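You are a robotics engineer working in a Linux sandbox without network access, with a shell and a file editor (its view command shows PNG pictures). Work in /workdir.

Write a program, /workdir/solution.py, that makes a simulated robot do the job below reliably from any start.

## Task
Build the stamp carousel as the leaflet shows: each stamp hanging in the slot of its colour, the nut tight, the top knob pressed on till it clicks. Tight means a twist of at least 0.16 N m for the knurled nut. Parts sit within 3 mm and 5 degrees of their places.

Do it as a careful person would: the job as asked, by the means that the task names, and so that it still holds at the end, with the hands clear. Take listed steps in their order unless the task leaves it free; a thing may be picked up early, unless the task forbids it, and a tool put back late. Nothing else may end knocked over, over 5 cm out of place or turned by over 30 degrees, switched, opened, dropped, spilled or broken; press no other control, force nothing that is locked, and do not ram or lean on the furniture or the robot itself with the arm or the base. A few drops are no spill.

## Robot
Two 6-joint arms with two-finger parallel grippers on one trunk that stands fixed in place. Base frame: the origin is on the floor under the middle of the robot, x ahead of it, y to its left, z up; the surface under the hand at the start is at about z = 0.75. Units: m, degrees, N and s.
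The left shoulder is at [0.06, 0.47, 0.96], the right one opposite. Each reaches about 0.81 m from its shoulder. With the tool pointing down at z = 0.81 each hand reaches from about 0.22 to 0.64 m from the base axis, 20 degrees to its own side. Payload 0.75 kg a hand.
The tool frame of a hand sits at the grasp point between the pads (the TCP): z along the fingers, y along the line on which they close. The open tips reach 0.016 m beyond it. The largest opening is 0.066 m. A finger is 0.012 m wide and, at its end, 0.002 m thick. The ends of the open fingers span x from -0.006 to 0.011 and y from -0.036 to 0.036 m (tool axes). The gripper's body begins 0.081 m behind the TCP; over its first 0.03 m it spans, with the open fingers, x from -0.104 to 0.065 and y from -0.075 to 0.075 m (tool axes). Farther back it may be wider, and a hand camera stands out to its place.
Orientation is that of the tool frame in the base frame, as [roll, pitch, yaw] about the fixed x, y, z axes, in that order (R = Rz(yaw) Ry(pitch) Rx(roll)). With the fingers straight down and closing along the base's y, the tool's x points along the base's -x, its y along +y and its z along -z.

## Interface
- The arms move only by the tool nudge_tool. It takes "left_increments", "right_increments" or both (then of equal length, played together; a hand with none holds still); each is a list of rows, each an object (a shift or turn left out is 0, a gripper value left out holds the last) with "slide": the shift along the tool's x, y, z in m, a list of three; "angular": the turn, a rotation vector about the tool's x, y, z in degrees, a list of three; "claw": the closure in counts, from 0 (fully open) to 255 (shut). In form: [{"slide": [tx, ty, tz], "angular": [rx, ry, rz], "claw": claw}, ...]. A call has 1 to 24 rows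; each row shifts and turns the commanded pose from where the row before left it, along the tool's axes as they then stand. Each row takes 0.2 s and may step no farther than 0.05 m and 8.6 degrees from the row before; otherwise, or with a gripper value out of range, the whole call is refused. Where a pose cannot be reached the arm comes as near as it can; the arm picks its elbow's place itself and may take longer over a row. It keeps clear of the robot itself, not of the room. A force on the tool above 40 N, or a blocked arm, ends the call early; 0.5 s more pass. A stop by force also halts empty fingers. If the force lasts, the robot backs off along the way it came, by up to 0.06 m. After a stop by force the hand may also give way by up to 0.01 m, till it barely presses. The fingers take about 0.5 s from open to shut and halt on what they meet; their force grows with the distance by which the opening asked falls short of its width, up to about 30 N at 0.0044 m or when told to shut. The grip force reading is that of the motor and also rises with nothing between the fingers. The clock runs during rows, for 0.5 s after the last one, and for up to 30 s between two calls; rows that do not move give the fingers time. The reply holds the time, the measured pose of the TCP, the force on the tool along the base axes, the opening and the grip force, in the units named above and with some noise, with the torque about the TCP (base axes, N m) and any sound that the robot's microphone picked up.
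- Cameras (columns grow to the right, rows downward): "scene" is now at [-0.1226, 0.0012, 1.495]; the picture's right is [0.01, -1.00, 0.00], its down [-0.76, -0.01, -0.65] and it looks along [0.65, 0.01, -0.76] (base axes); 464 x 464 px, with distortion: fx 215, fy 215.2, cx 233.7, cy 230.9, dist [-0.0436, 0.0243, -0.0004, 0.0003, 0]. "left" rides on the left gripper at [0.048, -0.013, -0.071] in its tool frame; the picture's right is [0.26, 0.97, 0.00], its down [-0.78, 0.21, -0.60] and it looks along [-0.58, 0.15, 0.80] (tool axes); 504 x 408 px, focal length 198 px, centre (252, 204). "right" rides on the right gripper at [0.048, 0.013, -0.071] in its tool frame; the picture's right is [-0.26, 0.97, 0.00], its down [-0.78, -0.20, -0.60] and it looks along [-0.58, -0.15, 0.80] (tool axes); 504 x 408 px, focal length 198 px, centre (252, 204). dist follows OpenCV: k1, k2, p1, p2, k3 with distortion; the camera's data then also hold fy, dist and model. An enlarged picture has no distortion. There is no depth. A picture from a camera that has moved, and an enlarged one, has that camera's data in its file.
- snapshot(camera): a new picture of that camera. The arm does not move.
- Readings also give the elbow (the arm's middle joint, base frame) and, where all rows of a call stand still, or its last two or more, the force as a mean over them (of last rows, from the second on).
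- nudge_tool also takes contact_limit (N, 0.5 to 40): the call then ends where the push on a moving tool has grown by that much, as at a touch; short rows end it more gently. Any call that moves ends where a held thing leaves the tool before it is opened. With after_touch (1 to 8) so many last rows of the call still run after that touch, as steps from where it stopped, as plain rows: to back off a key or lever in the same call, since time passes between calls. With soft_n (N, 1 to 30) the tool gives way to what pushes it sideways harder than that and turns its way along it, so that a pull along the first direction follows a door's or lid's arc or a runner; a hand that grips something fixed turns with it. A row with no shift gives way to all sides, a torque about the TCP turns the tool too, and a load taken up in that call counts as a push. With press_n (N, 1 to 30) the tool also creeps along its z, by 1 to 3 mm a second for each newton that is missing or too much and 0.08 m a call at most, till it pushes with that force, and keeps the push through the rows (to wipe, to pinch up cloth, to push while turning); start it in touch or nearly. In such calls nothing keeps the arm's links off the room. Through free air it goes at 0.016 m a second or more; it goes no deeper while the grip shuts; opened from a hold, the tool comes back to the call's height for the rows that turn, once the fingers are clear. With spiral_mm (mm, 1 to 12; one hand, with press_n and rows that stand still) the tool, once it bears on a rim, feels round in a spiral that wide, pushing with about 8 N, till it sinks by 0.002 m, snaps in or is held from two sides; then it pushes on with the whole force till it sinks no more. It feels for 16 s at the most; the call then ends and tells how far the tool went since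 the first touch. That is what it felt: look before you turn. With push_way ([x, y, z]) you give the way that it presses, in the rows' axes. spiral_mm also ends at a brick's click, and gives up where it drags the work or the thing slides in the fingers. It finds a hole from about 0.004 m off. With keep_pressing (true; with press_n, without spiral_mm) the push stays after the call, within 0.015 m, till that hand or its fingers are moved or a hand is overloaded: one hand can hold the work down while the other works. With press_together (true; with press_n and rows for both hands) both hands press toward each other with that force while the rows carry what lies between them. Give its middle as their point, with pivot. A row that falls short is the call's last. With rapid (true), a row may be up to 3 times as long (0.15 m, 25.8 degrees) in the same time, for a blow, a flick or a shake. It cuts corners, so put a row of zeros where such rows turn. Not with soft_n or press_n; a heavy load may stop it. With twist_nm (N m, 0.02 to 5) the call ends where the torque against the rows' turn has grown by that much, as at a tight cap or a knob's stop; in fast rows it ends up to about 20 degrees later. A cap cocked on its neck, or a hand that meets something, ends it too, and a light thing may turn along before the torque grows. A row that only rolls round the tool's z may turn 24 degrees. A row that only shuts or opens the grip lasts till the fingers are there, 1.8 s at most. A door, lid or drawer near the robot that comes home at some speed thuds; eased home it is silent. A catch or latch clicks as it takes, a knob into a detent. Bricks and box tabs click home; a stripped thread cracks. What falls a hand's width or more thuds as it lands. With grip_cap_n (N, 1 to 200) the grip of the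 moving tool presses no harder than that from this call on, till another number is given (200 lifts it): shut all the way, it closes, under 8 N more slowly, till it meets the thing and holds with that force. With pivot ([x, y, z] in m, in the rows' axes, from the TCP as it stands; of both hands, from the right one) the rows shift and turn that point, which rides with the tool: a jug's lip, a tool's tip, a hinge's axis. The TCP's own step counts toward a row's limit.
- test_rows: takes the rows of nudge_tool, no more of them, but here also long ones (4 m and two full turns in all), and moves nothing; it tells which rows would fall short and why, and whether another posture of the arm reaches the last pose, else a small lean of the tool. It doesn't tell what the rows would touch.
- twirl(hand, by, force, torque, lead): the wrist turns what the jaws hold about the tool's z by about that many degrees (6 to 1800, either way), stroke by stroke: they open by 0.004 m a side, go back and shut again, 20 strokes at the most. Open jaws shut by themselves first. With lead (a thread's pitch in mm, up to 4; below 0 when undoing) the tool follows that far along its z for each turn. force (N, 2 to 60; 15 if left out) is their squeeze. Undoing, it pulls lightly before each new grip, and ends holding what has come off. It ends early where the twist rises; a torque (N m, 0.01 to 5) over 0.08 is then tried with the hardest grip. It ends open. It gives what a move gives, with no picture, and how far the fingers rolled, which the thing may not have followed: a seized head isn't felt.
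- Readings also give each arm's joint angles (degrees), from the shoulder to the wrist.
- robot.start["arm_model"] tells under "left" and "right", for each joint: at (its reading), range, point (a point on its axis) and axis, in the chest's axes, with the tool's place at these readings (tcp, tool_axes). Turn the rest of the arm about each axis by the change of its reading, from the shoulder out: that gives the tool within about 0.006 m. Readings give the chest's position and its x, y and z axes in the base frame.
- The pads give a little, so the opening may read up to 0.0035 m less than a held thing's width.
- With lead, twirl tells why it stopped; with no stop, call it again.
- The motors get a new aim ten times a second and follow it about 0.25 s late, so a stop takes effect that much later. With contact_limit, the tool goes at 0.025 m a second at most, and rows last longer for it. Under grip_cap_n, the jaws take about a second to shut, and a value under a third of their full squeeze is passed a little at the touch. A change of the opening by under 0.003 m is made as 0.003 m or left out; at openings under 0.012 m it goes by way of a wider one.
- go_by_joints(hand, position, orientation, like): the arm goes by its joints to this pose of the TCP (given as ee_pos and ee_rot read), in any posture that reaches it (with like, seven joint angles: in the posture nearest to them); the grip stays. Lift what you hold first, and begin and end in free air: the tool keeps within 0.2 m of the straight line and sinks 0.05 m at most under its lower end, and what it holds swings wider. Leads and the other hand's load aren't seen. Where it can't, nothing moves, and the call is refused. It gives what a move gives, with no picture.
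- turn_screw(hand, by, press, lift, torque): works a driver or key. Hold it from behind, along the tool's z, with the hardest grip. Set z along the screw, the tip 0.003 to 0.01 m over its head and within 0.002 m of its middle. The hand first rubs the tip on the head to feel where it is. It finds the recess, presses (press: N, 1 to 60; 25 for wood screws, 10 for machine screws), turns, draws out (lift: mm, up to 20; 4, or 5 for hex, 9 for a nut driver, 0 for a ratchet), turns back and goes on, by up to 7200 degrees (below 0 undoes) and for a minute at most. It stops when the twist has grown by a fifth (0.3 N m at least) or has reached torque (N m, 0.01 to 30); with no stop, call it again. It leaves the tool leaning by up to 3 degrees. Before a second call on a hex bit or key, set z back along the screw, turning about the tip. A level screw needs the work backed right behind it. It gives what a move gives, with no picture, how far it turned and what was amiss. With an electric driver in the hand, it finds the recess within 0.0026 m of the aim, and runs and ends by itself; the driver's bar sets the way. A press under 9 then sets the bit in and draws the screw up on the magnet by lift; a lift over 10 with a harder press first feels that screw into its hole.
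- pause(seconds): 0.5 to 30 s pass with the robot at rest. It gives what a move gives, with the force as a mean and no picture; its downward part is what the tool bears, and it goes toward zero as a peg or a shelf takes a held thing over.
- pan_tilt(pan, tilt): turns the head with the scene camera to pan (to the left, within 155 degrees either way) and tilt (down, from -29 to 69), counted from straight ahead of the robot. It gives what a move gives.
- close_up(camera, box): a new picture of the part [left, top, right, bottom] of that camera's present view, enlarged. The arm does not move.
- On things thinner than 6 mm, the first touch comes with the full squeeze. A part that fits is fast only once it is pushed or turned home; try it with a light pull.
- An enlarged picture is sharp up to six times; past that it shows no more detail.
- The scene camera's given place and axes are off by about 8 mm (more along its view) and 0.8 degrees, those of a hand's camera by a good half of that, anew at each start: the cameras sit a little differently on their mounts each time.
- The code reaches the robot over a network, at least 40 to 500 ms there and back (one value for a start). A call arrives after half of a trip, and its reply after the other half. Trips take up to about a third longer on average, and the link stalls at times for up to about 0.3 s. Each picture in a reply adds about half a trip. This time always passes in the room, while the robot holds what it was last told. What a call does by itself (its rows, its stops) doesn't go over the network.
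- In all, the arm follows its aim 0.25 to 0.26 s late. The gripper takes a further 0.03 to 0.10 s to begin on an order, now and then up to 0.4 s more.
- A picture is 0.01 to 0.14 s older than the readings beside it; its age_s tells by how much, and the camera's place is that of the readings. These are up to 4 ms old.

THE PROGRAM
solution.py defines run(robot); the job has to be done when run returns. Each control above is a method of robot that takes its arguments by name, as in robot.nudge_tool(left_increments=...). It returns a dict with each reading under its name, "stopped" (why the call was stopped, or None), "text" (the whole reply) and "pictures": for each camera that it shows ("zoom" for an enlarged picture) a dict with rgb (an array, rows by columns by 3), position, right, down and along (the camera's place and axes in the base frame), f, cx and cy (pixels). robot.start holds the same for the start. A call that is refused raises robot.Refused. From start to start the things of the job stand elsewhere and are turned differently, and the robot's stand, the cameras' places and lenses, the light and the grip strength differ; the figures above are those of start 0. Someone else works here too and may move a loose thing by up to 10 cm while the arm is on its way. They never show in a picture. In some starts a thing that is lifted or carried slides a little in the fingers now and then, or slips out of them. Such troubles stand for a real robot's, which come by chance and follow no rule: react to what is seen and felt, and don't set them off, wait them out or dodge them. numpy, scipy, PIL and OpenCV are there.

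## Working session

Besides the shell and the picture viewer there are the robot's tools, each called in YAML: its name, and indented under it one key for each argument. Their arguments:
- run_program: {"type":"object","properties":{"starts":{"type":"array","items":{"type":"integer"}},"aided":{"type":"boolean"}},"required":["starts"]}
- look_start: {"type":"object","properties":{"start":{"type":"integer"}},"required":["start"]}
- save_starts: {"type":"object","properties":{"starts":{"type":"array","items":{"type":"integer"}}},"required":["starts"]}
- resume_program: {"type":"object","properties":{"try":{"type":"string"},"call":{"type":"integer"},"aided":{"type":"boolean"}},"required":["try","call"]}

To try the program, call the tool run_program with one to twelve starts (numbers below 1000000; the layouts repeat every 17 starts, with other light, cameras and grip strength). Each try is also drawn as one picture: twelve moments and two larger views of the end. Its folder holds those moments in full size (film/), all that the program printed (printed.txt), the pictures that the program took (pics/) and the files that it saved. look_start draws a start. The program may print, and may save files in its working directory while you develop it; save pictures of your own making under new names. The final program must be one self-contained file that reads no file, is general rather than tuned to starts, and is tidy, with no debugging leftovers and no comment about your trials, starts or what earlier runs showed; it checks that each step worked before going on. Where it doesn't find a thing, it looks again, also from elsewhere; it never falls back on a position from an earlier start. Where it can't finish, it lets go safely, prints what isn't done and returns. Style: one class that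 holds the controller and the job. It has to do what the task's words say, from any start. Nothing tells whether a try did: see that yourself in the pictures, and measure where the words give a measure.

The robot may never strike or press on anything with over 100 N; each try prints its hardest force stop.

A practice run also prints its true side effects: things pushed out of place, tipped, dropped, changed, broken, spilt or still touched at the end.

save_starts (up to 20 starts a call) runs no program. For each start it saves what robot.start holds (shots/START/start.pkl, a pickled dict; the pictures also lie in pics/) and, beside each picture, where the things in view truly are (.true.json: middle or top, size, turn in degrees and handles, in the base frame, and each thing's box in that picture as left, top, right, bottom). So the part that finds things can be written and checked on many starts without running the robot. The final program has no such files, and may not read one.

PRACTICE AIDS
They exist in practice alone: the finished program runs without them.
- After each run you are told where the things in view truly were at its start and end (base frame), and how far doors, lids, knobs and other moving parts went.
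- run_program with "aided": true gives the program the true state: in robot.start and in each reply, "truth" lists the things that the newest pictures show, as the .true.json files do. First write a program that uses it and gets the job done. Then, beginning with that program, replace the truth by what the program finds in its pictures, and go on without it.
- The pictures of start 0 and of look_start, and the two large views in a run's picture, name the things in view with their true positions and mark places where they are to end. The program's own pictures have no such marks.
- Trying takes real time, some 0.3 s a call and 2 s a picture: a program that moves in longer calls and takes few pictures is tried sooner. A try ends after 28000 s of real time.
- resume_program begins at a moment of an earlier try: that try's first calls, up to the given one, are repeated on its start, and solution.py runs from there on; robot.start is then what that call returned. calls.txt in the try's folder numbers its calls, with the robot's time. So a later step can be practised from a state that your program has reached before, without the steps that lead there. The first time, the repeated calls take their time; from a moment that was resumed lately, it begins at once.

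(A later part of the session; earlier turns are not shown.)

```bash
cd /workdir/dev/src; cat 30_vision* 40_calib*
```

```text
    # ------------------------------------------------------------------ pictures

    def make_view(self, eye, picture):
        view = Record(eye=eye, rgb=picture["rgb"], maps={}, f=picture["f"],
                      things=[Record(**vars(thing)) for thing in self.things.values()],
                      centre=np.array([picture["cx"], picture["cy"]]),
                      given=(np.array(picture["position"]),
                             self.frame([picture[key] for key in ("right", "down", "along")])))
        if eye is not self.head:
            rotation = view.given[1] @ eye.mount[1].T
            view.q = self.joints_at(eye, view.given[0] - rotation @ eye.mount[0], rotation, eye.q)
            view.width = eye.width
        self.place_camera(view)
        return view

    def place_camera(self, view):
        eye = view.eye
        if eye is self.head:
            view.tool, mount = (np.zeros(3), np.eye(3)), view.given
        else:
            view.tool, mount = self.tool(eye, view.q), eye.mount
        view.position = view.tool[0] + view.tool[1] @ (mount[0] + eye.errors[-6:-3])
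        view.rotation = view.tool[1] @ self.spin(eye.errors[-3:]) @ mount[1]

    @staticmethod
    def project(view, points):
        local = (points - view.position) @ view.rotation
        return view.centre + view.f * local[..., :2] / np.maximum(local[..., 2:], 1e-3)

    def look(self, eye, point=None, size=0.0):
        """A new picture; with points, enlarged so that it shows size metres around them."""
        if point is None:
            return self.make_view(eye, self.robot.snapshot(camera=eye.name)["pictures"][eye.name])
        whole = eye.lens
        if eye is not self.head:
            whole.q = eye.q
        self.place_camera(whole)
        extent = np.array(whole.rgb.shape[1::-1])
        around = size * np.vstack([np.eye(3), -np.eye(3)])
        corners = np.clip(self.project(whole, (np.reshape(point, (-1, 1, 3)) + around).reshape(-1, 3)), 0, extent)
        part = np.clip(np.max(np.ptp(corners, axis=0) / extent), 1 / 6, 1)
        middle = (corners.min(axis=0) + corners.max(axis=0)) / 2
        corner = np.clip(middle - part * extent / 2, 0, (1 - part) * extent)
        box = [int(round(value)) for value in np.r_[corner, corner + part * extent]]
        return self.make_view(eye, self.robot.close_up(camera=eye.name, box=box)["pictures"]["zoom"])

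    @staticmethod
    def layer(view, level):
        """The smoothed picture at 1 / 2**level of its size, and the size of its grain."""
        if ("layer", level) not in view.maps:
            image = view.rgb.astype(np.float32)
            if level:
                image = cv2.resize(image, None, fx=0.5 ** level, fy=0.5 ** level, interpolation=cv2.INTER_AREA)
            image = cv2.GaussianBlur(image, (0, 0), 0.7)
            grain = np.median(np.linalg.norm(image[::3, 2::3] - image[::3, :-2:3], axis=2)) / 2
            view.maps["layer", level] = image, 1.5 * grain + 0.5
        return view.maps["layer", level]

    def grain_map(self, view, level):
        """Strength and doubled direction of the picture's edges, as one complex number a pixel."""
        if ("edges", level) not in view.maps:
            image, grain = self.layer(view, level)
            slope = (cv2.Sobel(image, cv2.CV_32F, 1, 0) + 1j * cv2.Sobel(image, cv2.CV_32F, 0, 1)) / 8
            edges = (slope ** 2).sum(axis=2) / ((np.abs(slope) ** 2).sum(axis=2) + grain ** 2)
            edges[[0, -1]] = edges[:, [0, -1]] = 0
            view.maps["edges", level] = edges.astype(np.complex64)
        return view.maps["edges", level]

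    def colour_at(self, view, points, percentile=50):
        """The colour at these points, or None if too few of them are in sight."""
        seen = self.in_sight(view, points)
        if seen.sum() < 10:
            return None
        column, row = self.project(view, points[seen]).astype(int).T
        return np.percentile(view.rgb[row, column], percentile, axis=0) + 1

    @staticmethod
    def tint(colours):
        return (colours + 6) / (colours + 6).sum(axis=-1, keepdims=True)

    def paint(self, thing, count=24):
        """Points that show a thing's colour: on its top, or within that end if it is not upright."""
        radius, height = np.array(self.PAINT[thing.kind]) * MM
        if thing.rotation[2, 2] < 0.7:
            radius, height = 0.7 * radius, height - 0.8 * radius
        angle = np.arange(count) * 2 * np.pi / count
        return thing.position + np.c_[radius * np.cos(angle), radius * np.sin(angle), [height] * count] @ thing.rotation.T

    # ------------------------------------------------------------------ outlines

    @staticmethod
    def circle(radius, height, spacing=1.2 * MM, centre=(0, 0), span=(0, 2 * np.pi)):
        count = int(np.clip(radius * (span[1] - span[0]) / spacing, 6, 90))
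        angle = span[0] + (np.arange(count) + 0.5) * (span[1] - span[0]) / count
        cos, sin, zero = np.cos(angle), np.sin(angle), np.zeros(count)
        return (np.c_[centre[0] + radius * cos, centre[1] + radius * sin, zero + height],
                np.c_[-sin, cos, zero])

    def make_shape(self, kind):
        """A part's sections, the cylinders (radius, bottom, top) around its bodies and all of it, and its fixed edges."""
        bodies, rings = self.PARTS[kind]
        sections = [np.array([(0, body[0][1]), *body, (0, body[-1][1])]) * MM for body in bodies]
        bulk = solids = np.array([(section[:, 0].max(), section[0, 1], section[-1, 1]) for section in sections]).reshape(-1, 3)
        curves = [self.circle(radius * MM, height * MM) for radius, height in rings]
        if kind in self.DISCS:
            disc, top = self.DISCS[kind], self.PLATE * MM
            rim, seat, slot = disc.rim * MM, disc.seat * MM, self.SLOT * MM
            along = np.linspace(seat + MM, rim - 4 * MM, 4)
            petal = [self.circle(rim, top, 5 * MM, span=(9 * MM / rim, np.pi / 3 - 9 * MM / rim)),
                     self.circle(disc.dot * MM, top, 2.5 * MM, (disc.ring * MM, 0)),
                     self.circle(slot, top, 2.5 * MM, (seat, 0), (np.pi / 2, 1.5 * np.pi))]
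            petal += [(np.c_[along, [side] * 4, [top] * 4], np.tile([1.0, 0, 0], (4, 1))) for side in (-slot, slot)]
            bulk = np.vstack([solids, [rim, 0, top]])
            for k in range(6):
                turn = self.spin(UP * k * np.pi / 3).T
                curves += [(points @ turn, tangents @ turn) for points, tangents in petal]
        return Record(bodies=[self.make_body(section) for section in sections], solids=solids, bulk=bulk,
                      curves=[np.vstack(part) for part in zip(*curves, np.zeros((2, 0, 3)))],
                      radius=max([*bulk[:, 0], *(radius * MM for radius, _ in rings)]), height=solids[:, 2].max(initial=0))

    def make_body(self, section):
        """The circles at the corners of a section, with the normals of the faces that meet there."""
        sides, circles = self.unit(np.diff(section, axis=0)), []
        for corner, before, after in zip(section[1:-1], sides, sides[1:]):
            points, tangents = self.circle(*corner, 1.5 * MM)
            normals = [self.cross(tangents, UP) * rise - UP * flare for flare, rise in (before, after)]
            circles.append((points, tangents, *normals, np.full(len(points), before @ after < np.cos(38 * DEG))))
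        return Record(section=section, circles=[np.concatenate(part) for part in zip(*circles)])

    @staticmethod
    def behind(points, eye, solids):
        """Which of the points one of these cylinders hides from the eye."""
        ray = eye - points
        rise = np.where(np.abs(ray[:, 2]) < 1e-9, 1e-9, ray[:, 2])
        nearest = -(points[:, :2] * ray[:, :2]).sum(axis=1) / np.maximum((ray[:, :2] ** 2).sum(axis=1), 1e-12)
        hidden = np.zeros(len(points), bool)
        inset = 0.3 * MM
        for radius, bottom, top in solids:
            enter, leave = np.sort([(bottom + inset - points[:, 2]) / rise, (top - inset - points[:, 2]) / rise], axis=0)
            enter, leave = np.maximum(enter, 0), np.minimum(leave, 1)
            closest = points[:, :2] + np.clip(nearest, enter, leave)[:, None] * ray[:, :2]
            hidden |= (enter < leave) & (np.linalg.norm(closest, axis=1) < radius - inset)
        return hidden

    def body_outline(self, body, eye):
        """Points and tangents of the edges and of the silhouette that an eye sees of a convex turned body."""
        points, tangents, below, above, sharp = body.circles
        below, above = (((eye - points) * normal).sum(axis=1) > 0 for normal in (below, above))
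        seen = (below ^ above) | (below & sharp)
        curves, distance = [(points[seen], tangents[seen])], np.hypot(*eye[:2]) + 1e-9
        for (radius, height), (flare, rise) in zip(body.section[1:-2], np.diff(body.section[1:-1], axis=0)):
            cosine = (radius + flare * (eye[2] - height) / rise) / distance
            count = min(round(np.hypot(flare, rise) * distance / np.linalg.norm(eye) / (1.5 * MM)), 45)
            for side in (-1, 1) if count and abs(cosine) < 1 else ():
                angle = np.arctan2(eye[1], eye[0]) + side * np.arccos(cosine)
                outward = np.array([np.cos(angle), np.sin(angle), 0])
                line, shares = outward * flare + UP * rise, (np.arange(count)[:, None] + 0.5) / count
                curves.append((outward * radius + UP * height + shares * line, np.tile(self.unit(line), (count, 1))))
        return [np.vstack(part) for part in zip(*curves)]

    def outline(self, shape, eye):
        """Points and tangents of the edges that an eye sees of a shape, all in the shape's axes."""
        curves = []
        for number, (points, tangents) in enumerate([self.body_outline(body, eye) for body in shape.bodies] + [shape.curves]):
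            seen = ~self.behind(points, eye, [solid for other, solid in enumerate(shape.solids) if other != number])
            curves.append((points[seen], tangents[seen]))
        return [np.vstack(part) for part in zip(*curves)]

    def in_sight(self, view, points):
        """Which points lie in the picture and not behind the camera's own fingers."""
        pixels = self.project(view, points)
        seen = np.all((pixels > 3) & (pixels < np.array(view.rgb.shape[1::-1]) - 3), axis=1)
        seen &= (points - view.position) @ view.rotation[:, 2] > 0.02
        if view.eye is self.head:
            return seen
        eye = (view.position - view.tool[0]) @ view.tool[1]
        ends = (points - view.tool[0]) @ view.tool[1]
        for side in (-1, 1):
            normals = self.FINGER[:, :3] * [1, side, 1]
            bounds = self.FINGER[:, 3] * MM + self.FINGER[:, 1] * view.width / 2
            room, speed = bounds - normals @ eye, (ends - eye) @ normals.T
            reach = room / np.where(np.abs(speed) < 1e-9, 1e-9, speed)
            enter = np.where(speed < 0, reach, 0).max(axis=1)
            leave = np.where(speed >= 0, reach, 1).min(axis=1)
            seen &= enter >= np.minimum(leave, 1)
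        return seen

    def visible(self, view, thing, points):
        """Which points of the thing are in sight and behind no other part."""
        seen = self.in_sight(view, points)
        ray = self.middle(thing) - view.position
        for other in view.things:
            shape, lever = self.shapes[other.kind], self.middle(other) - view.position
            aside = np.linalg.norm(self.cross(lever, self.unit(ray)))
            reach = sum(np.hypot(each.radius, each.height / 2) for each in (shape, self.shapes[thing.kind]))
            if other.name != thing.name and other.place != "lost" and aside < reach:
                seen &= ~self.behind((points - other.position) @ other.rotation,
                                     (view.position - other.position) @ other.rotation, shape.bulk)
        return seen

    def middle(self, thing):
        return thing.position + thing.rotation[:, 2] * self.shapes[thing.kind].height / 2

    def contour(self, view, thing):
        """The thing's visible edge points, and the direction in which each is measured."""
        points, tangents = self.outline(self.shapes[thing.kind], (view.position - thing.position) @ thing.rotation)
        points = thing.position + points @ thing.rotation.T
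        across = self.unit(self.cross(points - view.position, tangents @ thing.rotation.T))
        return points, across

    def edges(self, view, thing, reach):
        """Finds the picture's edges within reach of the thing's outline.

        Returns how each moves with the thing's shift and turn, its offset, its strength and the pixel size.
        """
        points, across = self.contour(view, thing)
        seen = self.visible(view, thing, points)
        if seen.sum() < 8:
            return None
        points, across = points[seen], across[seen]
        normal = (across @ view.rotation)[:, :2]
        pixel = (points - view.position) @ view.rotation[:, 2] * np.linalg.norm(normal, axis=1) / view.f
        normal = self.unit(normal)
        size = np.median(pixel)
        reach = max(reach, 1.6 * size)
        level = int(np.clip(np.log2(reach / size / 3), 0, 3))
        image, grain = self.layer(view, level)
        steps = np.linspace(-1.2, 1.2, 25) * reach
        spots = (self.project(view, points)[:, None] + steps[:, None] * (normal / pixel[:, None])[:, None]) / 2 ** level
        profile = sum(cv2.remap(image, (spots - 0.5 + side * normal[:, None, ::-1] * [1, -1]).astype(np.float32), None,
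                                cv2.INTER_CUBIC, borderMode=cv2.BORDER_REPLICATE) for side in (-1, 0, 1)) / 3
        step = steps[1] - steps[0]
        slope = np.linalg.norm(profile[:, 2:] - profile[:, :-2], axis=2) * (pixel * 2 ** level / (2 * step))[:, None]
        before, peak, after = slope[:, :-2], slope[:, 1:-1], slope[:, 2:]
        merit = (peak >= before) * (peak > after) * peak / (peak + 3 * grain) * np.exp(-(steps[2:-2] / reach) ** 2)
        best = np.arange(len(points)), merit.argmax(axis=1)
        before, peak, after = before[best], peak[best], after[best]
        offset = steps[2:-2][best[1]] + step * np.clip((after - before) / (2 * (2 * peak - before - after) + 1e-9), -1, 1)
        strength = (merit[best] > 0) * peak ** 2 / (peak ** 2 + grain ** 2)
        return np.c_[across, self.cross(points - thing.position, across)], offset, strength, size

    def fit(self, views, thing, shift=(3, 3, 0.5), turn=(0, 0, 0), reaches=(2.0, 1.2, 0.7, 0.6), axes=np.eye(3)):
        """A copy of the thing, moved onto its edges. It may shift and turn by about so many mm and degrees."""
        found = Record(**vars(thing))
        both = np.kron(np.eye(2), axes)
        prior = both / (np.r_[np.array(shift) * MM, np.array(turn) * DEG] + 1e-6) ** 2 @ both.T
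        for reach in np.array(reaches) * MM:
            sightings = [self.edges(view, found, reach) for view in views]
            used = [view for view, edges in zip(views, sightings) if edges]
            sightings = [edges for edges in sightings if edges]
            if not sightings:
                found.quality = found.support = 0
                return found
            rows, offset, strength = (np.concatenate(part) for part in list(zip(*sightings))[:3])
            pixel = np.concatenate([np.full(len(edges[1]), edges[3]) for edges in sightings])
            moved = np.r_[found.position - thing.position, self.angle_of(found.rotation @ thing.rotation.T)]
            scale, step = np.maximum(0.35 * reach, 0.5 * pixel), np.zeros(6)
            for _ in range(4):
                weight = strength / (1 + ((offset - rows @ step) / scale) ** 2) ** 2 / (3 * scale) ** 2
                step = np.linalg.solve((rows.T * weight) @ rows + prior, rows.T @ (weight * offset) - prior @ moved)
            found.position, found.rotation = found.position + step[:3], self.spin(step[3:]) @ found.rotation
        found.support = len(offset)
        found.quality = np.mean([self.match(view, found) for view in used])
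        return found

    def match(self, view, thing):
        return self.evidence(view, thing, np.zeros((1, 3)), 0.7 * MM, True)[0]

    def evidence(self, view, thing, shifts, step, masked=False):
        """How well the thing's outline matches the picture at each of these shifts, from -1 to 1."""
        points, across = self.contour(view, thing)
        pick = np.flatnonzero(self.visible(view, thing, points)) if masked else np.arange(len(points))
        if len(pick) < 8:
            return np.zeros(len(shifts))
        pick = pick[np.linspace(0, len(pick) - 1, min(len(pick), 110)).astype(int)]
        normal = across[pick] @ view.rotation
        normal = normal[:, 0] - 1j * normal[:, 1]
        local = ((points[pick] - view.position) @ view.rotation).astype(np.float32)
        level = int(np.clip(np.log2(step * view.f / max(local[:, 2].mean(), 0.02)) + 0.2, 0, 3))
        edges = self.grain_map(view, level)
        moved = (shifts @ view.rotation).astype(np.float32)
        scale = np.float32(view.f / 2 ** level) / np.maximum(local[:, 2] + moved[:, 2:], np.float32(0.02))
        column, row = (np.clip((local[:, k] + moved[:, k:k + 1]) * scale + np.float32(view.centre[k] / 2 ** level),
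                               0, edges.shape[1 - k] - 1).astype(np.int32) for k in (0, 1))
        pattern = ((normal / np.abs(normal)) ** 2 / len(pick)).astype(np.complex64)
        return (edges.ravel()[row * edges.shape[1] + column] @ pattern).real

    @staticmethod
    def grid(radius, step):
        line = np.arange(-round(radius / step), round(radius / step) + 1) * step
        return np.stack([*np.meshgrid(line, line, indexing="ij"), np.zeros((len(line),) * 2)], axis=-1)

    @staticmethod
    def make_thing(kind, position, name=None, place="desk", **more):
        return Record(kind=kind, name=name or kind, position=np.array(position, float), rotation=np.eye(3),
                      quality=0, support=0, place=place, **more)

    @staticmethod
    def moved(thing, shift):
        return Record(**{**vars(thing), "position": thing.position + shift})

    def resting(self, kind, spot, level, lean=0.0, yaw=0.0, name=None):
        """A part on a surface, its middle above the spot and its top leaning by lean toward the bearing yaw."""
        thing = self.make_thing(kind, [0, 0, 0], name)
        thing.rotation = self.spin(UP * yaw) @ self.spin([0, lean, 0])
        lowest = min((body.section @ [-abs(np.sin(lean)), np.cos(lean)]).min() for body in self.shapes[kind].bodies)
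        thing.position = np.r_[spot - self.middle(thing)[:2], level - lowest]
        return thing

    def sweep(self, views, model, low, high, count, step=1.5 * MM, taken=()):
        """The best places in a rectangle of the desk for a part that rests at the origin, away from the taken things."""
        shape = self.shapes[model.kind]
        distance = min(np.linalg.norm(view.position - np.r_[(low + high) / 2, self.DESK]) for view in views)
        patch = self.grid(min(0.09 * distance, np.max(high - low) / 2), step)
        pitch = len(patch) * step
        centres = [np.arange(low[k] + pitch / 2, high[k] + pitch / 2, pitch) for k in (0, 1)]
        scores = np.zeros((len(centres[0]), len(centres[1]), *patch.shape[:2]), np.float32)
        for i, j in np.ndindex(*scores.shape[:2]):
            thing = self.moved(model, [centres[0][i], centres[1][j], 0])
            spots = self.middle(thing) + patch.reshape(-1, 3)
            total, seen = np.zeros(len(spots)), np.zeros(len(spots))
            for view in views:
                inside = self.in_sight(view, spots)
                if inside.any():
                    total[inside] += np.maximum(self.evidence(view, thing, patch.reshape(-1, 3)[inside], step), 0) ** 3
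                    seen += inside
            scores[i, j] = np.cbrt(total / np.maximum(seen, 1)).reshape(patch.shape[:2])
        scores = scores.transpose(0, 2, 1, 3).reshape(len(centres[0]) * len(patch), -1)
        origin = np.array([centres[0][0], centres[1][0], 0]) + patch[0, 0]
        for other in taken:
            i, j = (self.middle(other) - origin)[:2] / step
            cv2.circle(scores, (int(j), int(i)), int((self.shapes[other.kind].radius + shape.radius / 2) / step), 0, -1)
        places = []
        for _ in range(count):
            i, j = np.unravel_index(scores.argmax(), scores.shape)
            places.append(self.moved(model, origin + [i * step, j * step, 0]))
            places[-1].score = scores[i, j]
            cv2.circle(scores, (int(j), int(i)), int(min(shape.radius, 20 * MM) / step), 0, -1)
        return places

    def search(self, views, thing, radius, step=1.0 * MM, yaws=(0,)):
        """A copy of the thing at its best match within radius, turned by one of the yaws."""
        shifts = self.grid(radius, step).reshape(-1, 3)
        best = Record(score=-1)
        for yaw in yaws:
            trial = Record(**vars(thing))
            trial.rotation = self.spin(UP * yaw) @ thing.rotation
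            scores = np.mean([self.evidence(view, trial, shifts, step, radius < 12 * MM) for view in views], axis=0)
            trial.position, trial.score = thing.position + shifts[scores.argmax()], scores.max()
            best = max(best, trial, key=lambda found: found.score)
        return best

    # ------------------------------------------------------------------ calibration

    def make_marks(self, views):
        """Landmarks: the top of each stamp and each dot of the discs, with the tint that these views show."""
        marks = []
        for thing in self.things.values():
            if thing.kind == "stamp":
                marks.append(self.make_thing("cap", thing.position + UP * self.shapes["stamp"].height, thing.name,
                                             level=self.TRAY + 51 * MM, play=2.5 * MM))
            elif thing.kind in self.DISCS:
                marks += [self.make_thing("dot", self.slot_point(thing, slot, self.DISCS[thing.kind].ring), thing.name,
                                          level=self.TRAY + self.PLATE * MM, play=0.1 * MM) for slot in range(6)]
        for mark in marks:
            mark.view = self.seeing(views, mark)[0]
            mark.tint = self.tint(self.colour_at(mark.view, self.paint(mark)))
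        return marks

    def sighting(self, view, mark, position, doubt):
        local = (position - view.position) @ view.rotation
        return Record(view=view, mark=mark, ray=self.unit(local), doubt=np.hypot(doubt, 0.2 * local[2] / view.f))

    def match_marks(self, view, marks, radius):
        """Where the view shows the marks: all shift alike within radius, each by its outline and its tint."""
        step, slack = 1.5 * MM, 7
        shifts = self.grid(radius, step)
        flat, image, maps = shifts.reshape(-1, 3), self.layer(view, 0)[0], []
        for mark in marks:
            pixels = self.project(view, self.paint(mark, 6) + flat[:, None]).astype(np.float32)
            tints = self.tint(cv2.remap(image, pixels, None, cv2.INTER_NEAREST).mean(axis=1))
            alike = np.exp(-(np.linalg.norm(tints - mark.tint, axis=1) / 0.13) ** 2)
            maps.append((np.maximum(self.evidence(view, mark, flat, step), 0) * alike).reshape(shifts.shape[:2]))
        disc = cv2.getStructuringElement(cv2.MORPH_ELLIPSE, (2 * slack + 1,) * 2)
        total = sum(cv2.dilate(scores.astype(np.float32), disc) ** 2 for scores in maps)
        near = np.linalg.norm(shifts - flat[cv2.GaussianBlur(total, (0, 0), 3).argmax()], axis=2) <= (slack + 3) * step
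        return [(mark, mark.position + shifts[near][scores[near].argmax()])
                for mark, scores in zip(marks, maps) if scores[near].max() > 0.3]

    def sight_marks(self, view, marks, radius=0):
        """The directions in which a view sees the marks, looked for within radius."""
        seen = [mark for mark, inside in zip(marks, self.in_sight(view, np.array([m.position for m in marks])))
                if inside and self.unit(view.position - mark.position)[2] > 0.25]
        guesses = self.match_marks(view, seen, radius) if radius and seen else [(mark, mark.position) for mark in seen]
        sightings = []
        for mark, position in guesses:
            found = self.fit([view], self.make_thing(mark.kind, position, mark.name), (3, 3, 3),
                             reaches=(1.8, 1.0, 0.7) if radius else (1.0, 0.7))
            if found.quality > 0.5 and found.support > 0.75 * len(self.contour(view, found)[0]):
                sightings.append(self.sighting(view, mark, found.position, 0.15 * MM))
        return sightings

    def camera_motion(self, view):
        """How the camera shifts and turns with each of its eye's errors."""
        motion = np.kron(np.eye(2), view.tool[1])
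        if view.eye is self.head:
            return motion
        arm = view.eye
        joints = self.jacobian(view.position, *self.chain(arm, view.q + self.bend(arm, view.q))[2:])
        return np.hstack([joints, (joints * self.load(arm, view.q))[:, [1, 2, 4]], motion])

    def adjust(self, sightings, marks, tolerances=(8, 4, 2, 1.5, 1.5)):
        """Finds the errors of the arms and cameras, and the marks' places, that explain the sightings."""
        eyes = self.arms + [self.head]
        columns, size = {}, 0
        for item, count in [(eye, len(eye.errors)) for eye in eyes] + [(mark, 3) for mark in marks]:
            columns[id(item)], size = slice(size, size + count), size + count
        views = list({id(sighting.view): sighting.view for sighting in sightings}.values())
        spread = np.concatenate([eye.spread for eye in eyes] + [[1, 1, mark.play] for mark in marks])
        for tolerance in tolerances:
            motions = {id(view): self.camera_motion(view) for view in views}
            rows, misses = np.zeros((len(sightings), 3, size)), np.zeros((len(sightings), 3))
            for row, miss, sighting in zip(rows, misses, sightings):
                view, mark = sighting.view, sighting.mark
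                ray, lever = view.rotation @ sighting.ray, mark.position - view.position
                across = (np.eye(3) - np.outer(ray, ray)) / sighting.doubt
                motion = motions[id(view)]
                miss[:] = across @ lever
                row[:, columns[id(mark)]] = across
                row[:, columns[id(view.eye)]] = -across @ (motion[:3] + self.cross(motion[3:].T, lever).T)
                sighting.miss = np.linalg.norm(miss) * sighting.doubt
            prior = np.concatenate([eye.errors for eye in eyes] + [[0, 0, m.position[2] - m.level] for m in marks])
            rows, step = rows.reshape(-1, size), np.zeros(size)
            for stage in (4, 2, 1):
                left = np.linalg.norm(misses + (rows @ step).reshape(-1, 3), axis=1)
                weighted = rows.T * np.repeat(1 / (1 + (left / (stage * tolerance)) ** 2), 3)
                step = -np.linalg.solve(weighted @ rows + np.diag(spread ** -2), weighted @ misses.ravel() + prior / spread ** 2)
            for eye in eyes:
                eye.errors += step[columns[id(eye)]]
            for mark in marks:
                mark.position = mark.position + step[columns[id(mark)]]
            for view in views:
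                self.place_camera(view)
```

```bash
cd /workdir/dev/src; cat 50_survey*
```

```text
    # ------------------------------------------------------------------ finding the parts

    def overview(self, rows=(-0.45, -0.18, 0.09, 0.36, 0.6)):
        """Enlarged pictures of the desk from the scene camera, with the hands out of the way."""
        for arm in self.arms:
            self.park(arm)
        return [self.look(self.head, np.array([0.43, y, self.DESK + 0.03]), 0.17) for y in rows]

    def seeing(self, views, thing, count=8):
        """The sharpest of the views that have the thing's middle in sight."""
        middle = self.middle(thing)
        return sorted((view for view in views if self.in_sight(view, middle[None])[0]),
                      key=lambda view: np.linalg.norm(middle - view.position) / view.f)[:count]

    def find_disc(self, views, kind, low, high):
        """The likeliest places of a disc in a rectangle of the desk, the best first."""
        discs = []
        for place in self.sweep(views, self.make_thing(kind + " rim", UP * self.TRAY), low, high, 2):
            near = self.seeing(views, place)
            if near:
                disc = self.search(near, self.make_thing(kind, place.position), 3 * MM, yaws=np.arange(0, 60, 2) * DEG)
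                discs.append(self.fit(near, disc, (3, 3, 2), (0, 0, 3)))
        return sorted(discs, key=lambda disc: -disc.quality)

    def slot_point(self, disc, slot, radius):
        """The point on a disc's top that lies radius mm from its middle, on the line of this slot."""
        angle = slot * np.pi / 3
        return disc.position + disc.rotation @ np.array([radius * np.cos(angle), radius * np.sin(angle), self.PLATE]) * MM

    def viewpoint(self, arm, point, tilt=0, turn=0, distance=0.1, room=0.03):
        """A pose from which the hand's camera sees the point, clear of the parts and as close to the wish as can be."""
        points, cylinders = self.carried(arm), self.obstacles()
        for ease in (1, 0.8, 0.6, 0.4, 0.2, 0):
            pose = self.within_reach(arm, self.pose(arm, point, self.bare(tilt * ease, distance), turn), 0)
            while self.clearance([pose], points, cylinders, self.RIM) < room:
                pose.point[2] += 0.01
                pose = self.within_reach(arm, pose, 0)
            if self.comfortable(arm, pose):
                break
        return pose

    def find_landmarks(self, views):
        """Finds the stamps, the discs and the foot in the scene camera's pictures."""
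        low, high = np.array([0.18, -0.6]), np.array([0.7, 0.72])
        for number, stamp in enumerate(self.sweep(views, self.make_thing("stamp", UP * (self.TRAY - MM)), low, high, 12)):
            stamp.name = f"stamp {number}"
            self.things[stamp.name] = self.fit(self.seeing(views, stamp), stamp, (3, 3, 1))
        for kind in self.DISCS:
            self.things[kind] = self.find_disc(views, kind, low, high)[0]
        self.things["foot"] = self.sweep(views, self.make_thing("foot", UP * self.DESK), low, high, 1)[0]

    def calibrate(self):
        """Shows each hand's camera the landmarks with the wrist turned and tilted in many ways."""
        self.survey = self.overview()
        self.find_landmarks(self.survey)
        marks = self.make_marks(self.survey)
        sightings = [self.sighting(mark.view, mark, mark.position, MM) for mark in marks]
        tour = [(0, 0, 0.15), (15, 0, 0.11), (5, 35, 0.12), (0, 75, 0.12), (30, 35, 0.12), (38, 0, 0.12),
                (30, -35, 0.12), (0, -70, 0.12), (-12, 0, 0.12)]
        for arm in self.arms:
            spots = np.array(sorted((mark.position for mark in marks), key=lambda p: np.linalg.norm(p - arm.shoulder)))
            stops = [(spots[:12].mean(axis=0), *wish) for wish in tour]
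            stops += [(spots[:2].mean(axis=0), 0, 0, 0.1), (spots[9:12].mean(axis=0), 30, 0, 0.09)]
            for number, (point, *wish) in enumerate(stops):
                self.travel(arm, self.viewpoint(arm, point, *wish, room=0.04), margin=0.03)
                self.survey.append(self.look(arm))
                sightings += self.sight_marks(self.survey[-1], marks, 0.04 if number else 0.08)
                self.adjust(sightings, marks, (8, 3))
                self.survey.append(self.look(arm, point, 0.1))
            self.park(arm)
        for _ in range(3):
            for view in self.survey:
                self.place_camera(view)
            sightings = [found for view in self.survey for found in self.sight_marks(view, marks)]
            self.adjust(sightings, marks)
            self.level_marks(marks, sightings)
        self.name_parts(marks)

    def level_marks(self, marks, sightings):
        """Ties each well seen stamp to the surface that it stands on."""
        for mark in marks:
            if mark.kind == "cap" and sum(sighting.mark is mark for sighting in sightings) > 5:
                base = mark.position[2] - 52 * MM
                level = min((self.DESK, self.TRAY), key=lambda z: abs(z - base))
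                if abs(level - base) < 1.8 * MM:
                    mark.level, mark.play = level + 52 * MM, 0.15 * MM

    def shade(self, views, thing):
        """The logarithm of a thing's colour against white, from the views with the least glare on it."""
        shades = []
        for view in views:
            colour = self.colour_at(view, self.paint(thing)[self.visible(view, thing, self.paint(thing))])
            if colour is not None and thing.kind == "stamp":
                label = np.vstack([self.circle(radius * MM, 52 * MM)[0] for radius in (2, 3, 4, 6)])
                white = self.colour_at(view, thing.position + label @ thing.rotation.T, 85)
                shades += [np.log((colour + 5) / (white + 5))] if white is not None else []
            elif colour is not None:
                shades.append(np.log((colour + 5) / self.WHITE))
        return np.percentile(shades, 25, axis=0) if shades else np.full(3, np.nan)

    def unlike(self, shades, names):
        """How far shades are from the colours of these names; a change of brightness counts less than one of hue."""
        gap = shades - np.log(np.array([self.COLOURS[name] for name in names]) / 100)
        return np.nan_to_num(np.linalg.norm(gap - 0.5 * gap.mean(axis=-1, keepdims=True), axis=-1), nan=0.6)

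    def name_slots(self, views, disc):
        """Turns the disc by whole slots, so that its first slot is that of its first colour."""
        model = self.DISCS[disc.kind]
        shades = np.array([self.shade(views, self.make_thing("dot", self.slot_point(disc, slot, model.ring), disc.name))
                           for slot in range(6)])
        seen, costs = ~np.isnan(shades[:, 0]), []
        if seen.sum() < 3:
            return
        for first in range(6):
            colours = np.roll(model.colours, first)[seen]
            light = np.median(shades[seen] - np.log([self.COLOURS[colour] for colour in colours]) + np.log(100), axis=0)
            costs.append(np.minimum(self.unlike(shades[seen] - light, colours), 0.6).sum() + 0.2 * (first > 0))
        disc.rotation = disc.rotation @ self.spin(UP * np.argmin(costs) * np.pi / 3)

    def name_parts(self, marks):
        """Gives the stamps and the slots their colours, and all landmarks their calibrated places."""
        caps, stamps = [mark for mark in marks if mark.kind == "cap"], []
        for cap in caps:
            stamps.append(self.things.pop(cap.name))
            stamps[-1].position = cap.position - UP * self.shapes["stamp"].height
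        for view in self.survey:
            view.things = stamps
        colours = [colour for model in self.DISCS.values() for colour in model.colours]
        shades = np.array([self.shade([view for view in self.seeing(self.survey, stamp, 30)
                                       if self.match(view, stamp) > 0.3], stamp) for stamp in stamps])
        for row, column in zip(*linear_sum_assignment(self.unlike(shades[:, None], colours) ** 2)):
            stamps[row].name = colours[column]
            self.things[colours[column]] = stamps[row]
        scene = [view for view in self.survey if view.eye is self.head]
        for name in (*self.DISCS, "foot"):
            thing = self.things[name]
            thing.position[2] = self.TRAY if name in self.DISCS else self.DESK
            thing = self.search(self.seeing(scene, thing), thing, 0.04)
            views = self.seeing(self.survey, thing)
            self.things[name] = self.fit(views, thing, (2, 2, 0.2), (0, 0, 3 * (name in self.DISCS)))
            if name in self.DISCS:
                self.name_slots(views, self.things[name])

    def kind_of(self, name):
        return name if name in self.PARTS else "stamp"

    def stances(self, name, spot, level, leans, step):
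        """The part resting at a spot with each of these leans, toward bearings that are step degrees apart."""
        return [self.resting(self.kind_of(name), spot, level, lean * DEG, yaw * DEG, name)
                for lean in leans for yaw in (range(0, 360, step) if lean % 180 else [0])]

    def mismatch(self, views, thing):
        """What a wrong colour takes off the quality of a thing's fit."""
        return 0.3 * self.unlike(self.shade(views, thing), [thing.name])[0] if thing.name in self.COLOURS else 0

    def candidates(self, views, name, low, high, leans=(0,)):
        """Where in a rectangle of the desk the views show this part, the likeliest place first."""
        if name in self.DISCS:
            places = self.find_disc(views, name, low, high)
        else:
            others = [thing for thing in self.things.values() if thing.name != name and thing.place != "lost"]
            levels = [(self.DESK + self.TRAY) / 2] if any(leans) else [self.DESK, self.TRAY]
            step = 15 if self.shapes[self.kind_of(name)].height > 0.03 else 60
            places = [place for level in levels for model in self.stances(name, (0, 0), level, leans, step)
                      for place in self.sweep(views, model, low, high, 16, 2 * MM, others)]
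            places.sort(key=lambda place: self.mismatch(self.seeing(views, place, 3), place) - place.score)
            places = [self.fit(self.seeing(views, place), place, (2, 2, 0.3 + 2 * any(leans)), [6 * any(leans)] * 3)
                      for place in places[:16]]
        merits = [place.quality - self.mismatch(self.seeing(views, place), place) for place in places]
        ranked = []
        for index in np.argsort(merits)[::-1]:
            middle = self.middle(places[index])
            if merits[index] > 0.15 and all(np.linalg.norm(middle - self.middle(other)) > 0.015 for other in ranked):
                ranked.append(places[index])
        return ranked

    def close_look(self, eye, thing, spare=8 * MM):
        return self.look(eye, thing.position + self.skin(thing.kind) @ thing.rotation.T, spare)

    def yaws(self, thing):
        return np.arange(-30, 30, 2) * DEG if thing.kind in self.DISCS else (0,)

    def confirm(self, views, thing, radius=7 * MM, tilt=0.0):
        """The thing as the views show it close to where it is expected, or None."""
        guess = self.search(views, thing, radius, yaws=self.yaws(thing))
        found = self.fit(views, guess, (3, 3, 1), (tilt, tilt, 3 if thing.kind in self.DISCS else tilt))
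        return found if found.quality > 0.45 else None

    def nearer(self, point):
        return min(self.arms, key=lambda arm: np.linalg.norm(point - arm.shoulder))

    def recognise(self, views, guess):
        """The part as it stands, leans or lies near the guess."""
        def best_of(trials, count):
            trials = sorted(trials, key=lambda trial: -trial.score)[:count]
            return max((self.fit(views, trial, (3, 3, 3), (8, 8, 8), (3, 2, 1.2, 0.7, 0.6)) for trial in trials),
                       key=lambda trial: trial.quality + 0.04 * self.is_upright(trial))

        level, leans = (self.DESK + self.TRAY) / 2, (0, *self.FALLEN.get(guess.kind, ()))
        stances = [guess] + self.stances(guess.name, self.middle(guess)[:2], level, leans, 30)
        found = best_of([self.search(views, stance, 0.012, 1.5 * MM) for stance in stances], 16)
        if found.quality < 0.72:
            middle = self.middle(found)
            stances = [self.moved(stance, middle - self.middle(stance))
                       for stance in self.stances(guess.name, middle[:2], level, range(0, 181, 15), 15)]
            found = best_of([self.search(views, stance, 1.6 * MM, 0.8 * MM) for stance in stances], 12)
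        if self.is_upright(found):
            found.rotation = np.eye(3)
            found = self.fit(views, found, (2, 2, 2))
        return found

    def inspect(self, guess):
        """Looks at a place from two sides. Returns the part as it is there, or None."""
        arm, views = self.nearer(guess.position), []
        self.open_to(arm, self.OPENING)
        for turn, tilt in ((40, 0), (-20, 15)):
            self.travel(arm, self.viewpoint(arm, self.middle(guess), tilt, turn, 0.09))
            views.append(self.close_look(arm, guess, 0.016))
        found = self.confirm(views, guess, tilt=3) if guess.kind in self.DISCS else self.recognise(views, guess)
        if found is None or found.quality - self.mismatch(views, found) < 0.45:
            return None
        if guess.kind in self.DISCS:
            self.name_slots(views, found)
        found.place = "desk"
        return found

    @staticmethod
    def is_upright(thing):
        return thing.rotation[2, 2] > np.cos(8 * DEG)

    def scan(self, low, high):
        """Pictures of a rectangle of the desk, from the scene camera and then from the nearer hand."""
        for arm in self.arms:
            self.park(arm)
        counts = np.ceil((high - low) / 0.2).astype(int)
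        spots = [np.r_[low + (np.array(cell) + 0.5) * (high - low) / counts, self.TRAY + 0.01] for cell in np.ndindex(*counts)]
        views = [self.look(self.head, spot, 0.11) for spot in spots]
        for spot in sorted(spots, key=lambda spot: spot[1]):
            arm = self.nearer(spot)
            self.travel(arm, self.viewpoint(arm, spot, 0, 0, 0.16), margin=0.03)
            views.append(self.look(arm, spot, 0.11))
        return views

    def find(self, name):
        """Looks for a lost part where it last was, then around there, then all over the desk."""
        last, foot = self.things[name], self.things["foot"].position
        front, back = np.array([foot[0] - 0.26, -0.7]), np.array([foot[0] + 0.24, 0.7])
        found = self.inspect(last) if last.position[2] < self.ABOVE_PARTS - 0.02 else None
        for reach in (0.15, 0.4):
            if found:
                break
            low, high = np.maximum(last.position[:2] - reach, front), np.minimum(last.position[:2] + reach, back)
            views = self.scan(low, high)
            for leans in filter(None, [(0,), self.FALLEN.get(last.kind)]):
                if not found:
                    found = next(filter(None, map(self.inspect, self.candidates(views, name, low, high, leans)[:3])), None)
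        if not found:
            raise RuntimeError(f"the {name} is nowhere to be seen")
        self.things[name] = found

    def find_small_parts(self):
        """Looks for the sleeves, the washer, the nut and the knob around the stamps."""
        stamps = np.array([thing.position[:2] for thing in self.things.values() if thing.kind == "stamp"])
        self.stock = np.r_[stamps.mean(axis=0), self.TRAY]
        views = [view for view in self.survey if view.eye is self.head]
        views += [view for view in self.survey if view.eye is self.right][::4]
        for name in ("long sleeve", "short sleeve", "washer", "nut", "knob"):
            places = self.candidates(views, name, stamps.min(axis=0) - [0.12, 0.24], stamps.max(axis=0) + 0.1)
            found = next(filter(None, map(self.inspect, places[:3])), None)
            self.things[name] = found or self.make_thing(name, self.stock, place="lost")
```

```bash
cd /workdir/dev/src; cat 60_handle*
```

```text
    # ------------------------------------------------------------------ taking and setting down

    def grip(self, kind, tilt):
        """The hold in which the part's axis is so many degrees off the tool's."""
        depth, up = self.GRIPS[kind][1] * MM, self.bare(tilt).up
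        pad = np.array([2.5 * MM, 0, self.TIPS * MM - depth / 2])
        lowest = ((np.array([[-5, 0, self.TIPS], [9, 0, self.TIPS]]) * MM - pad) @ up).min()
        top = lowest + depth if abs(tilt) < 45 else depth / 2
        return Record(point=pad + up * (top - self.shapes[kind].height), up=up)

    def tilted(self, hold, tilt):
        """The hold's point with the tool at this tilt, however the part then leans."""
        return Record(point=hold.point, up=self.bare(tilt).up)

    def tilt_for(self, arm, kind, point, least=0, turn=0):
        """The least tilt at which the arm can hold a part at this point."""
        for tilt in range(least, 60):
            if self.stretch(arm, self.pose(arm, point, self.grip(kind, tilt), turn)) <= self.STRETCH:
                break
        return tilt

    def grasp_room(self, arm, thing, pose):
        """How far the open hand stays from the other parts, and all but its fingers from the trays' rims."""
        points = self.hull(arm, self.GRIPS[thing.kind][0] * MM + self.PLAY)
        return min(self.clearance([pose, self.shifted(pose, UP * 0.04)], points, self.obstacles([thing.name])),
                   self.clearance([pose], points[points[:, 2] < -0.045], np.zeros((0, 4)), self.RIM - 8 * MM))

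    def roughness(self, view, spots):
        """How much the picture changes from one of a grid of spots to the next; zero where they are out of sight."""
        image = cv2.remap(cv2.GaussianBlur(view.rgb.astype(np.float32), (0, 0), 1.2),
                          self.project(view, spots).astype(np.float32), None, cv2.INTER_LINEAR,
                          borderMode=cv2.BORDER_REPLICATE)
        image = np.log(cv2.GaussianBlur(image, (0, 0), 1) + 10)
        return np.linalg.norm([cv2.Sobel(image, cv2.CV_32F, k, 1 - k) / 8 for k in (0, 1)], axis=(0, 3))

    def best_turn(self, arm, thing, tilt, view=None):
        """The turn of the hand that gives its fingers the most room, and that room. The view shows rims and pegs."""
        hold, radius = self.grip(thing.kind, tilt), self.shapes[thing.kind].radius
        if view:
            grid = self.grid(radius + 0.02, MM)
            spots = thing.position + UP * 6 * MM + grid
            flat = spots.reshape(-1, 3)
            hidden = ~self.in_sight(view, flat) | self.behind(flat - thing.position, view.position - thing.position,
                                                              self.shapes[thing.kind].bulk)
            rough = self.roughness(view, spots) * (cv2.dilate(hidden.reshape(spots.shape[:2]) * 1.0, np.ones((7, 7))) == 0)
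        options = []
        for turn in (0, 30, -30, 60, -60, 85, -85):
            pose = self.pose(arm, thing.position, hold, turn)
            if turn == 0 or self.comfortable(arm, pose):
                room = self.grasp_room(arm, thing, pose)
                cost = abs(turn) / 90 + max(0.008 - room, 0) / MM + 5 * self.failed_grasps.count((thing.name, turn))
                if view:
                    along = np.abs(grid @ pose.rotation[:, 1]) - radius
                    under = (along > 0) & (along < 0.014) & (np.abs(grid @ self.cross(pose.rotation[:, 1], UP)) < 0.012)
                    cost += min(np.percentile(rough[under], 95) / 0.04, 4)
                options.append((cost, turn, room))
        return min(options)[1:]

    def lose(self, thing):
        thing.place = "lost"
        raise RuntimeError(f"the {thing.name} is not where it was")

    def pick(self, arm, name, tilt, lift=0.02):
        """Looks at an upright part from above and takes it."""
        thing = self.things[name]
        width, depth = np.array(self.GRIPS[thing.kind]) * MM
        hold, low = self.grip(thing.kind, tilt), self.shapes[thing.kind].height - depth < 0.015 and name not in self.DISCS
        self.open_to(arm, width + self.PLAY)
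        turn, seen_at = self.best_turn(arm, thing, tilt)[0], None
        while turn != seen_at:
            self.travel(arm, self.within_reach(arm, self.pose(arm, thing.position + UP * (depth + 0.03), hold, turn)))
            view = self.close_look(arm, thing, 0.02 if low else 8 * MM)
            thing = self.things[name] = self.confirm([view], thing) or self.lose(thing)
            first, seen_at = seen_at is None, turn
            if low and first:
                turn = self.best_turn(arm, thing, tilt, view)[0]
        if thing.kind == "stamp":
            self.check_colour(view, thing)
        self.failed_grasps.append((name, turn))
        self.grasp(arm, thing, self.pose(arm, thing.position, hold, turn), lift)
        self.failed_grasps.pop()

    def check_colour(self, view, stamp):
        """Makes sure that a stamp has the colour it was taken for; if not, it trades names with the one that has."""
        names = [name for name, thing in self.things.items()
                 if thing is stamp or thing.kind == "stamp" and thing.place != "slot"]
        costs = dict(zip(names, self.unlike(self.shade([view], stamp), names)))
        name, true = stamp.name, min(costs, key=costs.get)
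        if costs[name] > costs[true] + 0.35 and stamp.place != "slot":
            self.things[name], self.things[true] = self.things[true], stamp
            self.things[name].name, stamp.name = name, true
            raise RuntimeError(f"the stamp that was taken for {name} is {true}")

    def grips(self, arm, thing):
        return -6 * MM < arm.width - self.GRIPS[thing.kind][0] * MM < 2 * MM

    def grasp(self, arm, thing, pose, lift=0.02):
        """Lowers the open hand to the pose, shuts it on the thing, lifts it and measures how it sits."""
        width, depth = np.array(self.GRIPS[thing.kind]) * MM
        above = self.shifted(pose, UP * (depth + 4 * MM))
        self.move(arm, above, tolerance=(1.5, 3))
        self.move(arm, pose, pace=5 * MM)
        if self.miss(arm, pose)[2] > -5 * MM:
            self.settle(arm, pose, (0.9, 1.5))
        if self.miss(arm, pose)[2] > -3 * MM:
            self.open_to(arm, 0)
        if not self.grips(arm, thing):
            self.open_to(arm, width + self.PLAY)
            self.move(arm, above)
            raise RuntimeError(f"the fingers do not get hold of the {thing.name}")
        position, rotation = self.tool(arm)
        thing.place = "hand"
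        arm.held = Record(thing=thing, point=(thing.position - position) @ rotation * [1, 0, 1],
                          rotation=rotation.T @ thing.rotation, up=thing.rotation[:, 2] @ rotation)
        self.move(arm, self.shifted(self.present(arm, arm.held.point), UP * lift), pace=5 * MM)
        self.measure_hold(arm)

    def measure_hold(self, arm):
        """Checks that the hand holds its part, and finds how the part sits in the fingers."""
        held, thing = arm.held, arm.held.thing
        if not self.grips(arm, thing):
            raise RuntimeError(f"the {thing.name} is not in the hand")
        view = self.close_look(arm, thing)
        position, rotation = view.tool
        level = rotation @ np.array([self.cross(np.eye(3)[1], held.up), [0, 1, 0], held.up]).T
        trials = []
        for drop, lean in ((0, 0), (3, 0), (6, 0), (10, 0), (0, 10), (0, -10), (5, 10), (5, -10)):
            guess, top = self.moved(thing, -UP * drop * MM), 2 * (self.middle(thing) - thing.position)
            swing = self.spin(level[:, 1] * lean * DEG)
            guess.position, guess.rotation = guess.position + top - swing @ top, swing @ guess.rotation
            guess = self.search([view], guess, 3 * MM if trials else MM)
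            trials.append(self.fit([view], guess, (3, 2, 3), (1, 4, 3 * (thing.kind in self.DISCS)),
                                   (3, 2, 1.2, 0.7, 0.5, 0.5), level))
            if trials[0].quality > 0.8:
                break
        found = max(trials, key=lambda trial: trial.quality + 0.04 * (trial is trials[0]))
        if found.quality < 0.35:
            raise RuntimeError(f"the {thing.name} does not sit right in the hand")
        thing.position, thing.rotation = found.position, found.rotation
        held.point, held.rotation = (found.position - position) @ rotation, rotation.T @ found.rotation
        held.up = held.rotation[:, 2]
        return found

    def release(self, arm, place, rise):
        """Stops pressing, opens the fingers and lifts the hand by rise."""
        thing, local = arm.held.thing, arm.held.point
        self.follow(arm, [self.present(arm, local)], rest=1)
        thing.place, arm.held = place, None
        self.open_to(arm, self.GRIPS[thing.kind][0] * MM + self.PLAY)
        self.move(arm, self.within_reach(arm, self.shifted(self.present(arm, local), UP * rise)), pace=0.01)

    def put_down(self, arm, spot, tilt=None):
        """Sets the held part down on the desk or a tray: upright, or as it leans with the tool at this tilt."""
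        thing = arm.held.thing

        def lowered(height):
            pose = self.pose(arm, np.r_[spot, 0], arm.held if tilt is None else self.tilted(arm.held, tilt))
            return self.shifted(pose, UP * (height - ((self.carried(arm) - pose.local) @ pose.rotation[2]).min()))

        self.travel(arm, lowered(self.RIM + 0.005))
        self.measure_hold(arm)
        self.move(arm, lowered(self.DESK - 1.5 * MM), pace=4 * MM)
        self.release(arm, "desk" if tilt is None else "lost", self.GRIPS[thing.kind][1] * MM + 0.02)
        if tilt is None:
            thing.position[2] = min((self.DESK, self.TRAY), key=lambda z: abs(z - thing.position[2]))
            thing.rotation = self.upright(thing.rotation)

    def upright(self, rotation):
        return self.spin(UP * np.arctan2(rotation[1, 0], rotation[0, 0]))

    def free_spot(self, thing, side, uses):
        """A flat, empty spot in front of the foot, about side to the left, for the thing and for these arms and tilts."""
        for arm in self.arms:
            self.park(arm)
        foot, step, radius = self.things["foot"].position, 2 * MM, self.shapes[thing.kind].radius
        centre = np.array([foot[0] - 0.05, side, self.DESK + 2 * MM])
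        spots = centre + self.grid(0.19, step)
        size = 2 * int((radius + 0.014) / step) + 1
        rough = cv2.dilate(self.roughness(self.look(self.head, centre, 0.2), spots),
                           cv2.getStructuringElement(cv2.MORPH_ELLIPSE, (size, size)))
        spots, rough = spots[::6, ::6].reshape(-1, 3), rough[::6, ::6].ravel()
        others = self.obstacles([thing.name])
        gap = (np.hypot(spots[:, :1] - others[:, 0], spots[:, 1:2] - others[:, 1]) - others[:, 2]).min(axis=1) - radius
        cost = rough / 0.04 + 100 * ((gap < 0.015) | (np.abs(spots[:, 0] - foot[0] + 0.05) > 0.11))
        cost += 5 * (np.hypot(*(spots - foot)[:, :2].T) < 0.12 + radius)
        for arm, tilt in uses:
            reach = np.hypot(*(spots - arm.shoulder)[:, :2].T) - (0.57 if tilt >= 0 else 0.53 + 0.0036 * tilt)
            cost += np.maximum(reach, 0) / (0.05 if tilt >= 0 else 0.02)
        best = np.inf, None
        for index in np.argsort(cost)[:300]:
            if cost[index] > best[0] - 0.05:
                break
            total = cost[index]
            for arm, tilt in uses:
                tilt = self.tilt_for(arm, thing.kind, spots[index] + UP * 0.03, tilt) if tilt >= 0 else tilt
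                pose = self.pose(arm, spots[index], self.grip(thing.kind, tilt))
                total += max(0.012 - self.grasp_room(arm, thing, pose), 0) / MM + 20 * (self.stretch(arm, pose) > self.STRETCH)
            best = min(best, (total, index))
        return spots[best[1]]

    def stand_up(self, name):
        """Takes a part that leans or lies and sets it down upright, or else on its side and in line with the arm."""
        thing = self.things[name]
        arm, axis, width = self.nearer(thing.position), thing.rotation[:, 2], self.GRIPS[thing.kind][0] * MM + self.PLAY
        lean, points = np.degrees(np.arccos(np.clip(axis[2], -1, 1))), self.hull(arm, width)
        facing = np.angle(complex(*axis[:2]) / complex(*(thing.position - arm.shoulder)[:2]), deg=True) * (lean < 170)
        floor = self.DESK + (self.TRAY - self.DESK) * (self.resting(thing.kind, (0, 0), self.DESK, lean * DEG).position[2]
                                                       < thing.position[2] - 2.5 * MM)
        options = []
        for sign, turn in ((1, facing), (-1, facing - np.copysign(180, facing)), *[(-1, 0)] * int(lean >= 170)):
            for tilt in range(-35, 46, 5):
                skew = tilt + sign * lean
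                pose = self.pose(arm, thing.position, self.tilted(self.grip(thing.kind, skew), tilt), turn)
                pose.point[2] += max(1.5 * MM - self.clearance([pose], points, np.zeros((0, 4)), floor), 0)
                if pose.point[2] < thing.position[2] + 5 * MM and self.comfortable(arm, pose):
                    cost = abs(skew - 10) + abs(turn) / 10 + 15 * max(4 - self.grasp_room(arm, thing, pose) / MM, 0)
                    options.append((cost + 20 * self.failed_grasps.count((name, sign, tilt)), sign, tilt, skew, pose))
        if not options:
            raise RuntimeError(f"the {name} lies out of reach")
        _, sign, tilt, skew, pose = min(options, key=lambda option: option[0])
        steepest = 60 if self.shapes[thing.kind].height > 0.03 else 45
        ending = np.clip(skew, -35, steepest)
        lays = abs(skew - ending) > 16
        if lays:
            ending = np.clip(skew - np.copysign(90, skew), -35, 45)
        spot = self.free_spot(thing, 0.85 * arm.shoulder[1], [(arm, int(ending))] + [(arm, -35 if skew > 0 else 45)] * lays)
        self.open_to(arm, width)
        self.travel(arm, self.within_reach(arm, self.shifted(pose, UP * 0.045)))
        found = self.confirm([self.close_look(arm, thing)], thing, tilt=3) or self.lose(thing)
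        self.things[name] = found
        self.failed_grasps.append((name, sign, tilt))
        self.grasp(arm, found, self.shifted(pose, (self.middle(found) - self.middle(thing)) * [1, 1, 0]))
        self.failed_grasps.pop()
        self.put_down(arm, spot[:2], ending)

    def ready(self, name):
        """Makes sure that a loose part's place is known and that it stands upright."""
        for _ in range(5):
            if self.things[name].place == "lost":
                self.find(name)
            if self.is_upright(self.things[name]):
                return
            self.stand_up(name)
        raise RuntimeError(f"the {name} does not stay upright")

    def easy_tilt(self, arm, thing, least):
        """The tilt, no less than least, at which this arm can well take a thing from where it stands, or None."""
        tilt = self.tilt_for(arm, thing.kind, thing.position + UP * 0.03, least)
        return tilt if tilt <= max(least, self.EASY_TILT) and self.best_turn(arm, thing, tilt)[1] > 3 * MM else None

    def shift_aside(self, name, taker, tilt):
        """Moves a part to a free spot, where the taker can get it at this tilt."""
        self.ready(name)
        thing = self.things[name]
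        giver = self.nearer(thing.position) if self.easy_tilt(taker, thing, 0) is None else taker
        carry = self.tilt_for(giver, thing.kind, thing.position + UP * 0.03)
        side = 0.5 * taker.shoulder[1] if giver is taker else min(self.things["foot"].position[1] / 2, 0.04)
        spot = self.free_spot(thing, side, [(giver, carry), (taker, tilt)])
        self.pick(giver, name, self.tilt_for(giver, thing.kind, spot + UP * 0.03, carry))
        self.put_down(giver, spot[:2])

    def fetch(self, arm, name, tilt):
        """Gets a part into this hand, at no less than this tilt, if need be by way of a spot on the desk."""
        self.ready(name)
        if self.easy_tilt(arm, self.things[name], tilt) is None:
            self.shift_aside(name, arm, tilt)
        self.pick(arm, name, self.tilt_for(arm, self.kind_of(name), self.things[name].position + UP * 0.03, tilt))
```

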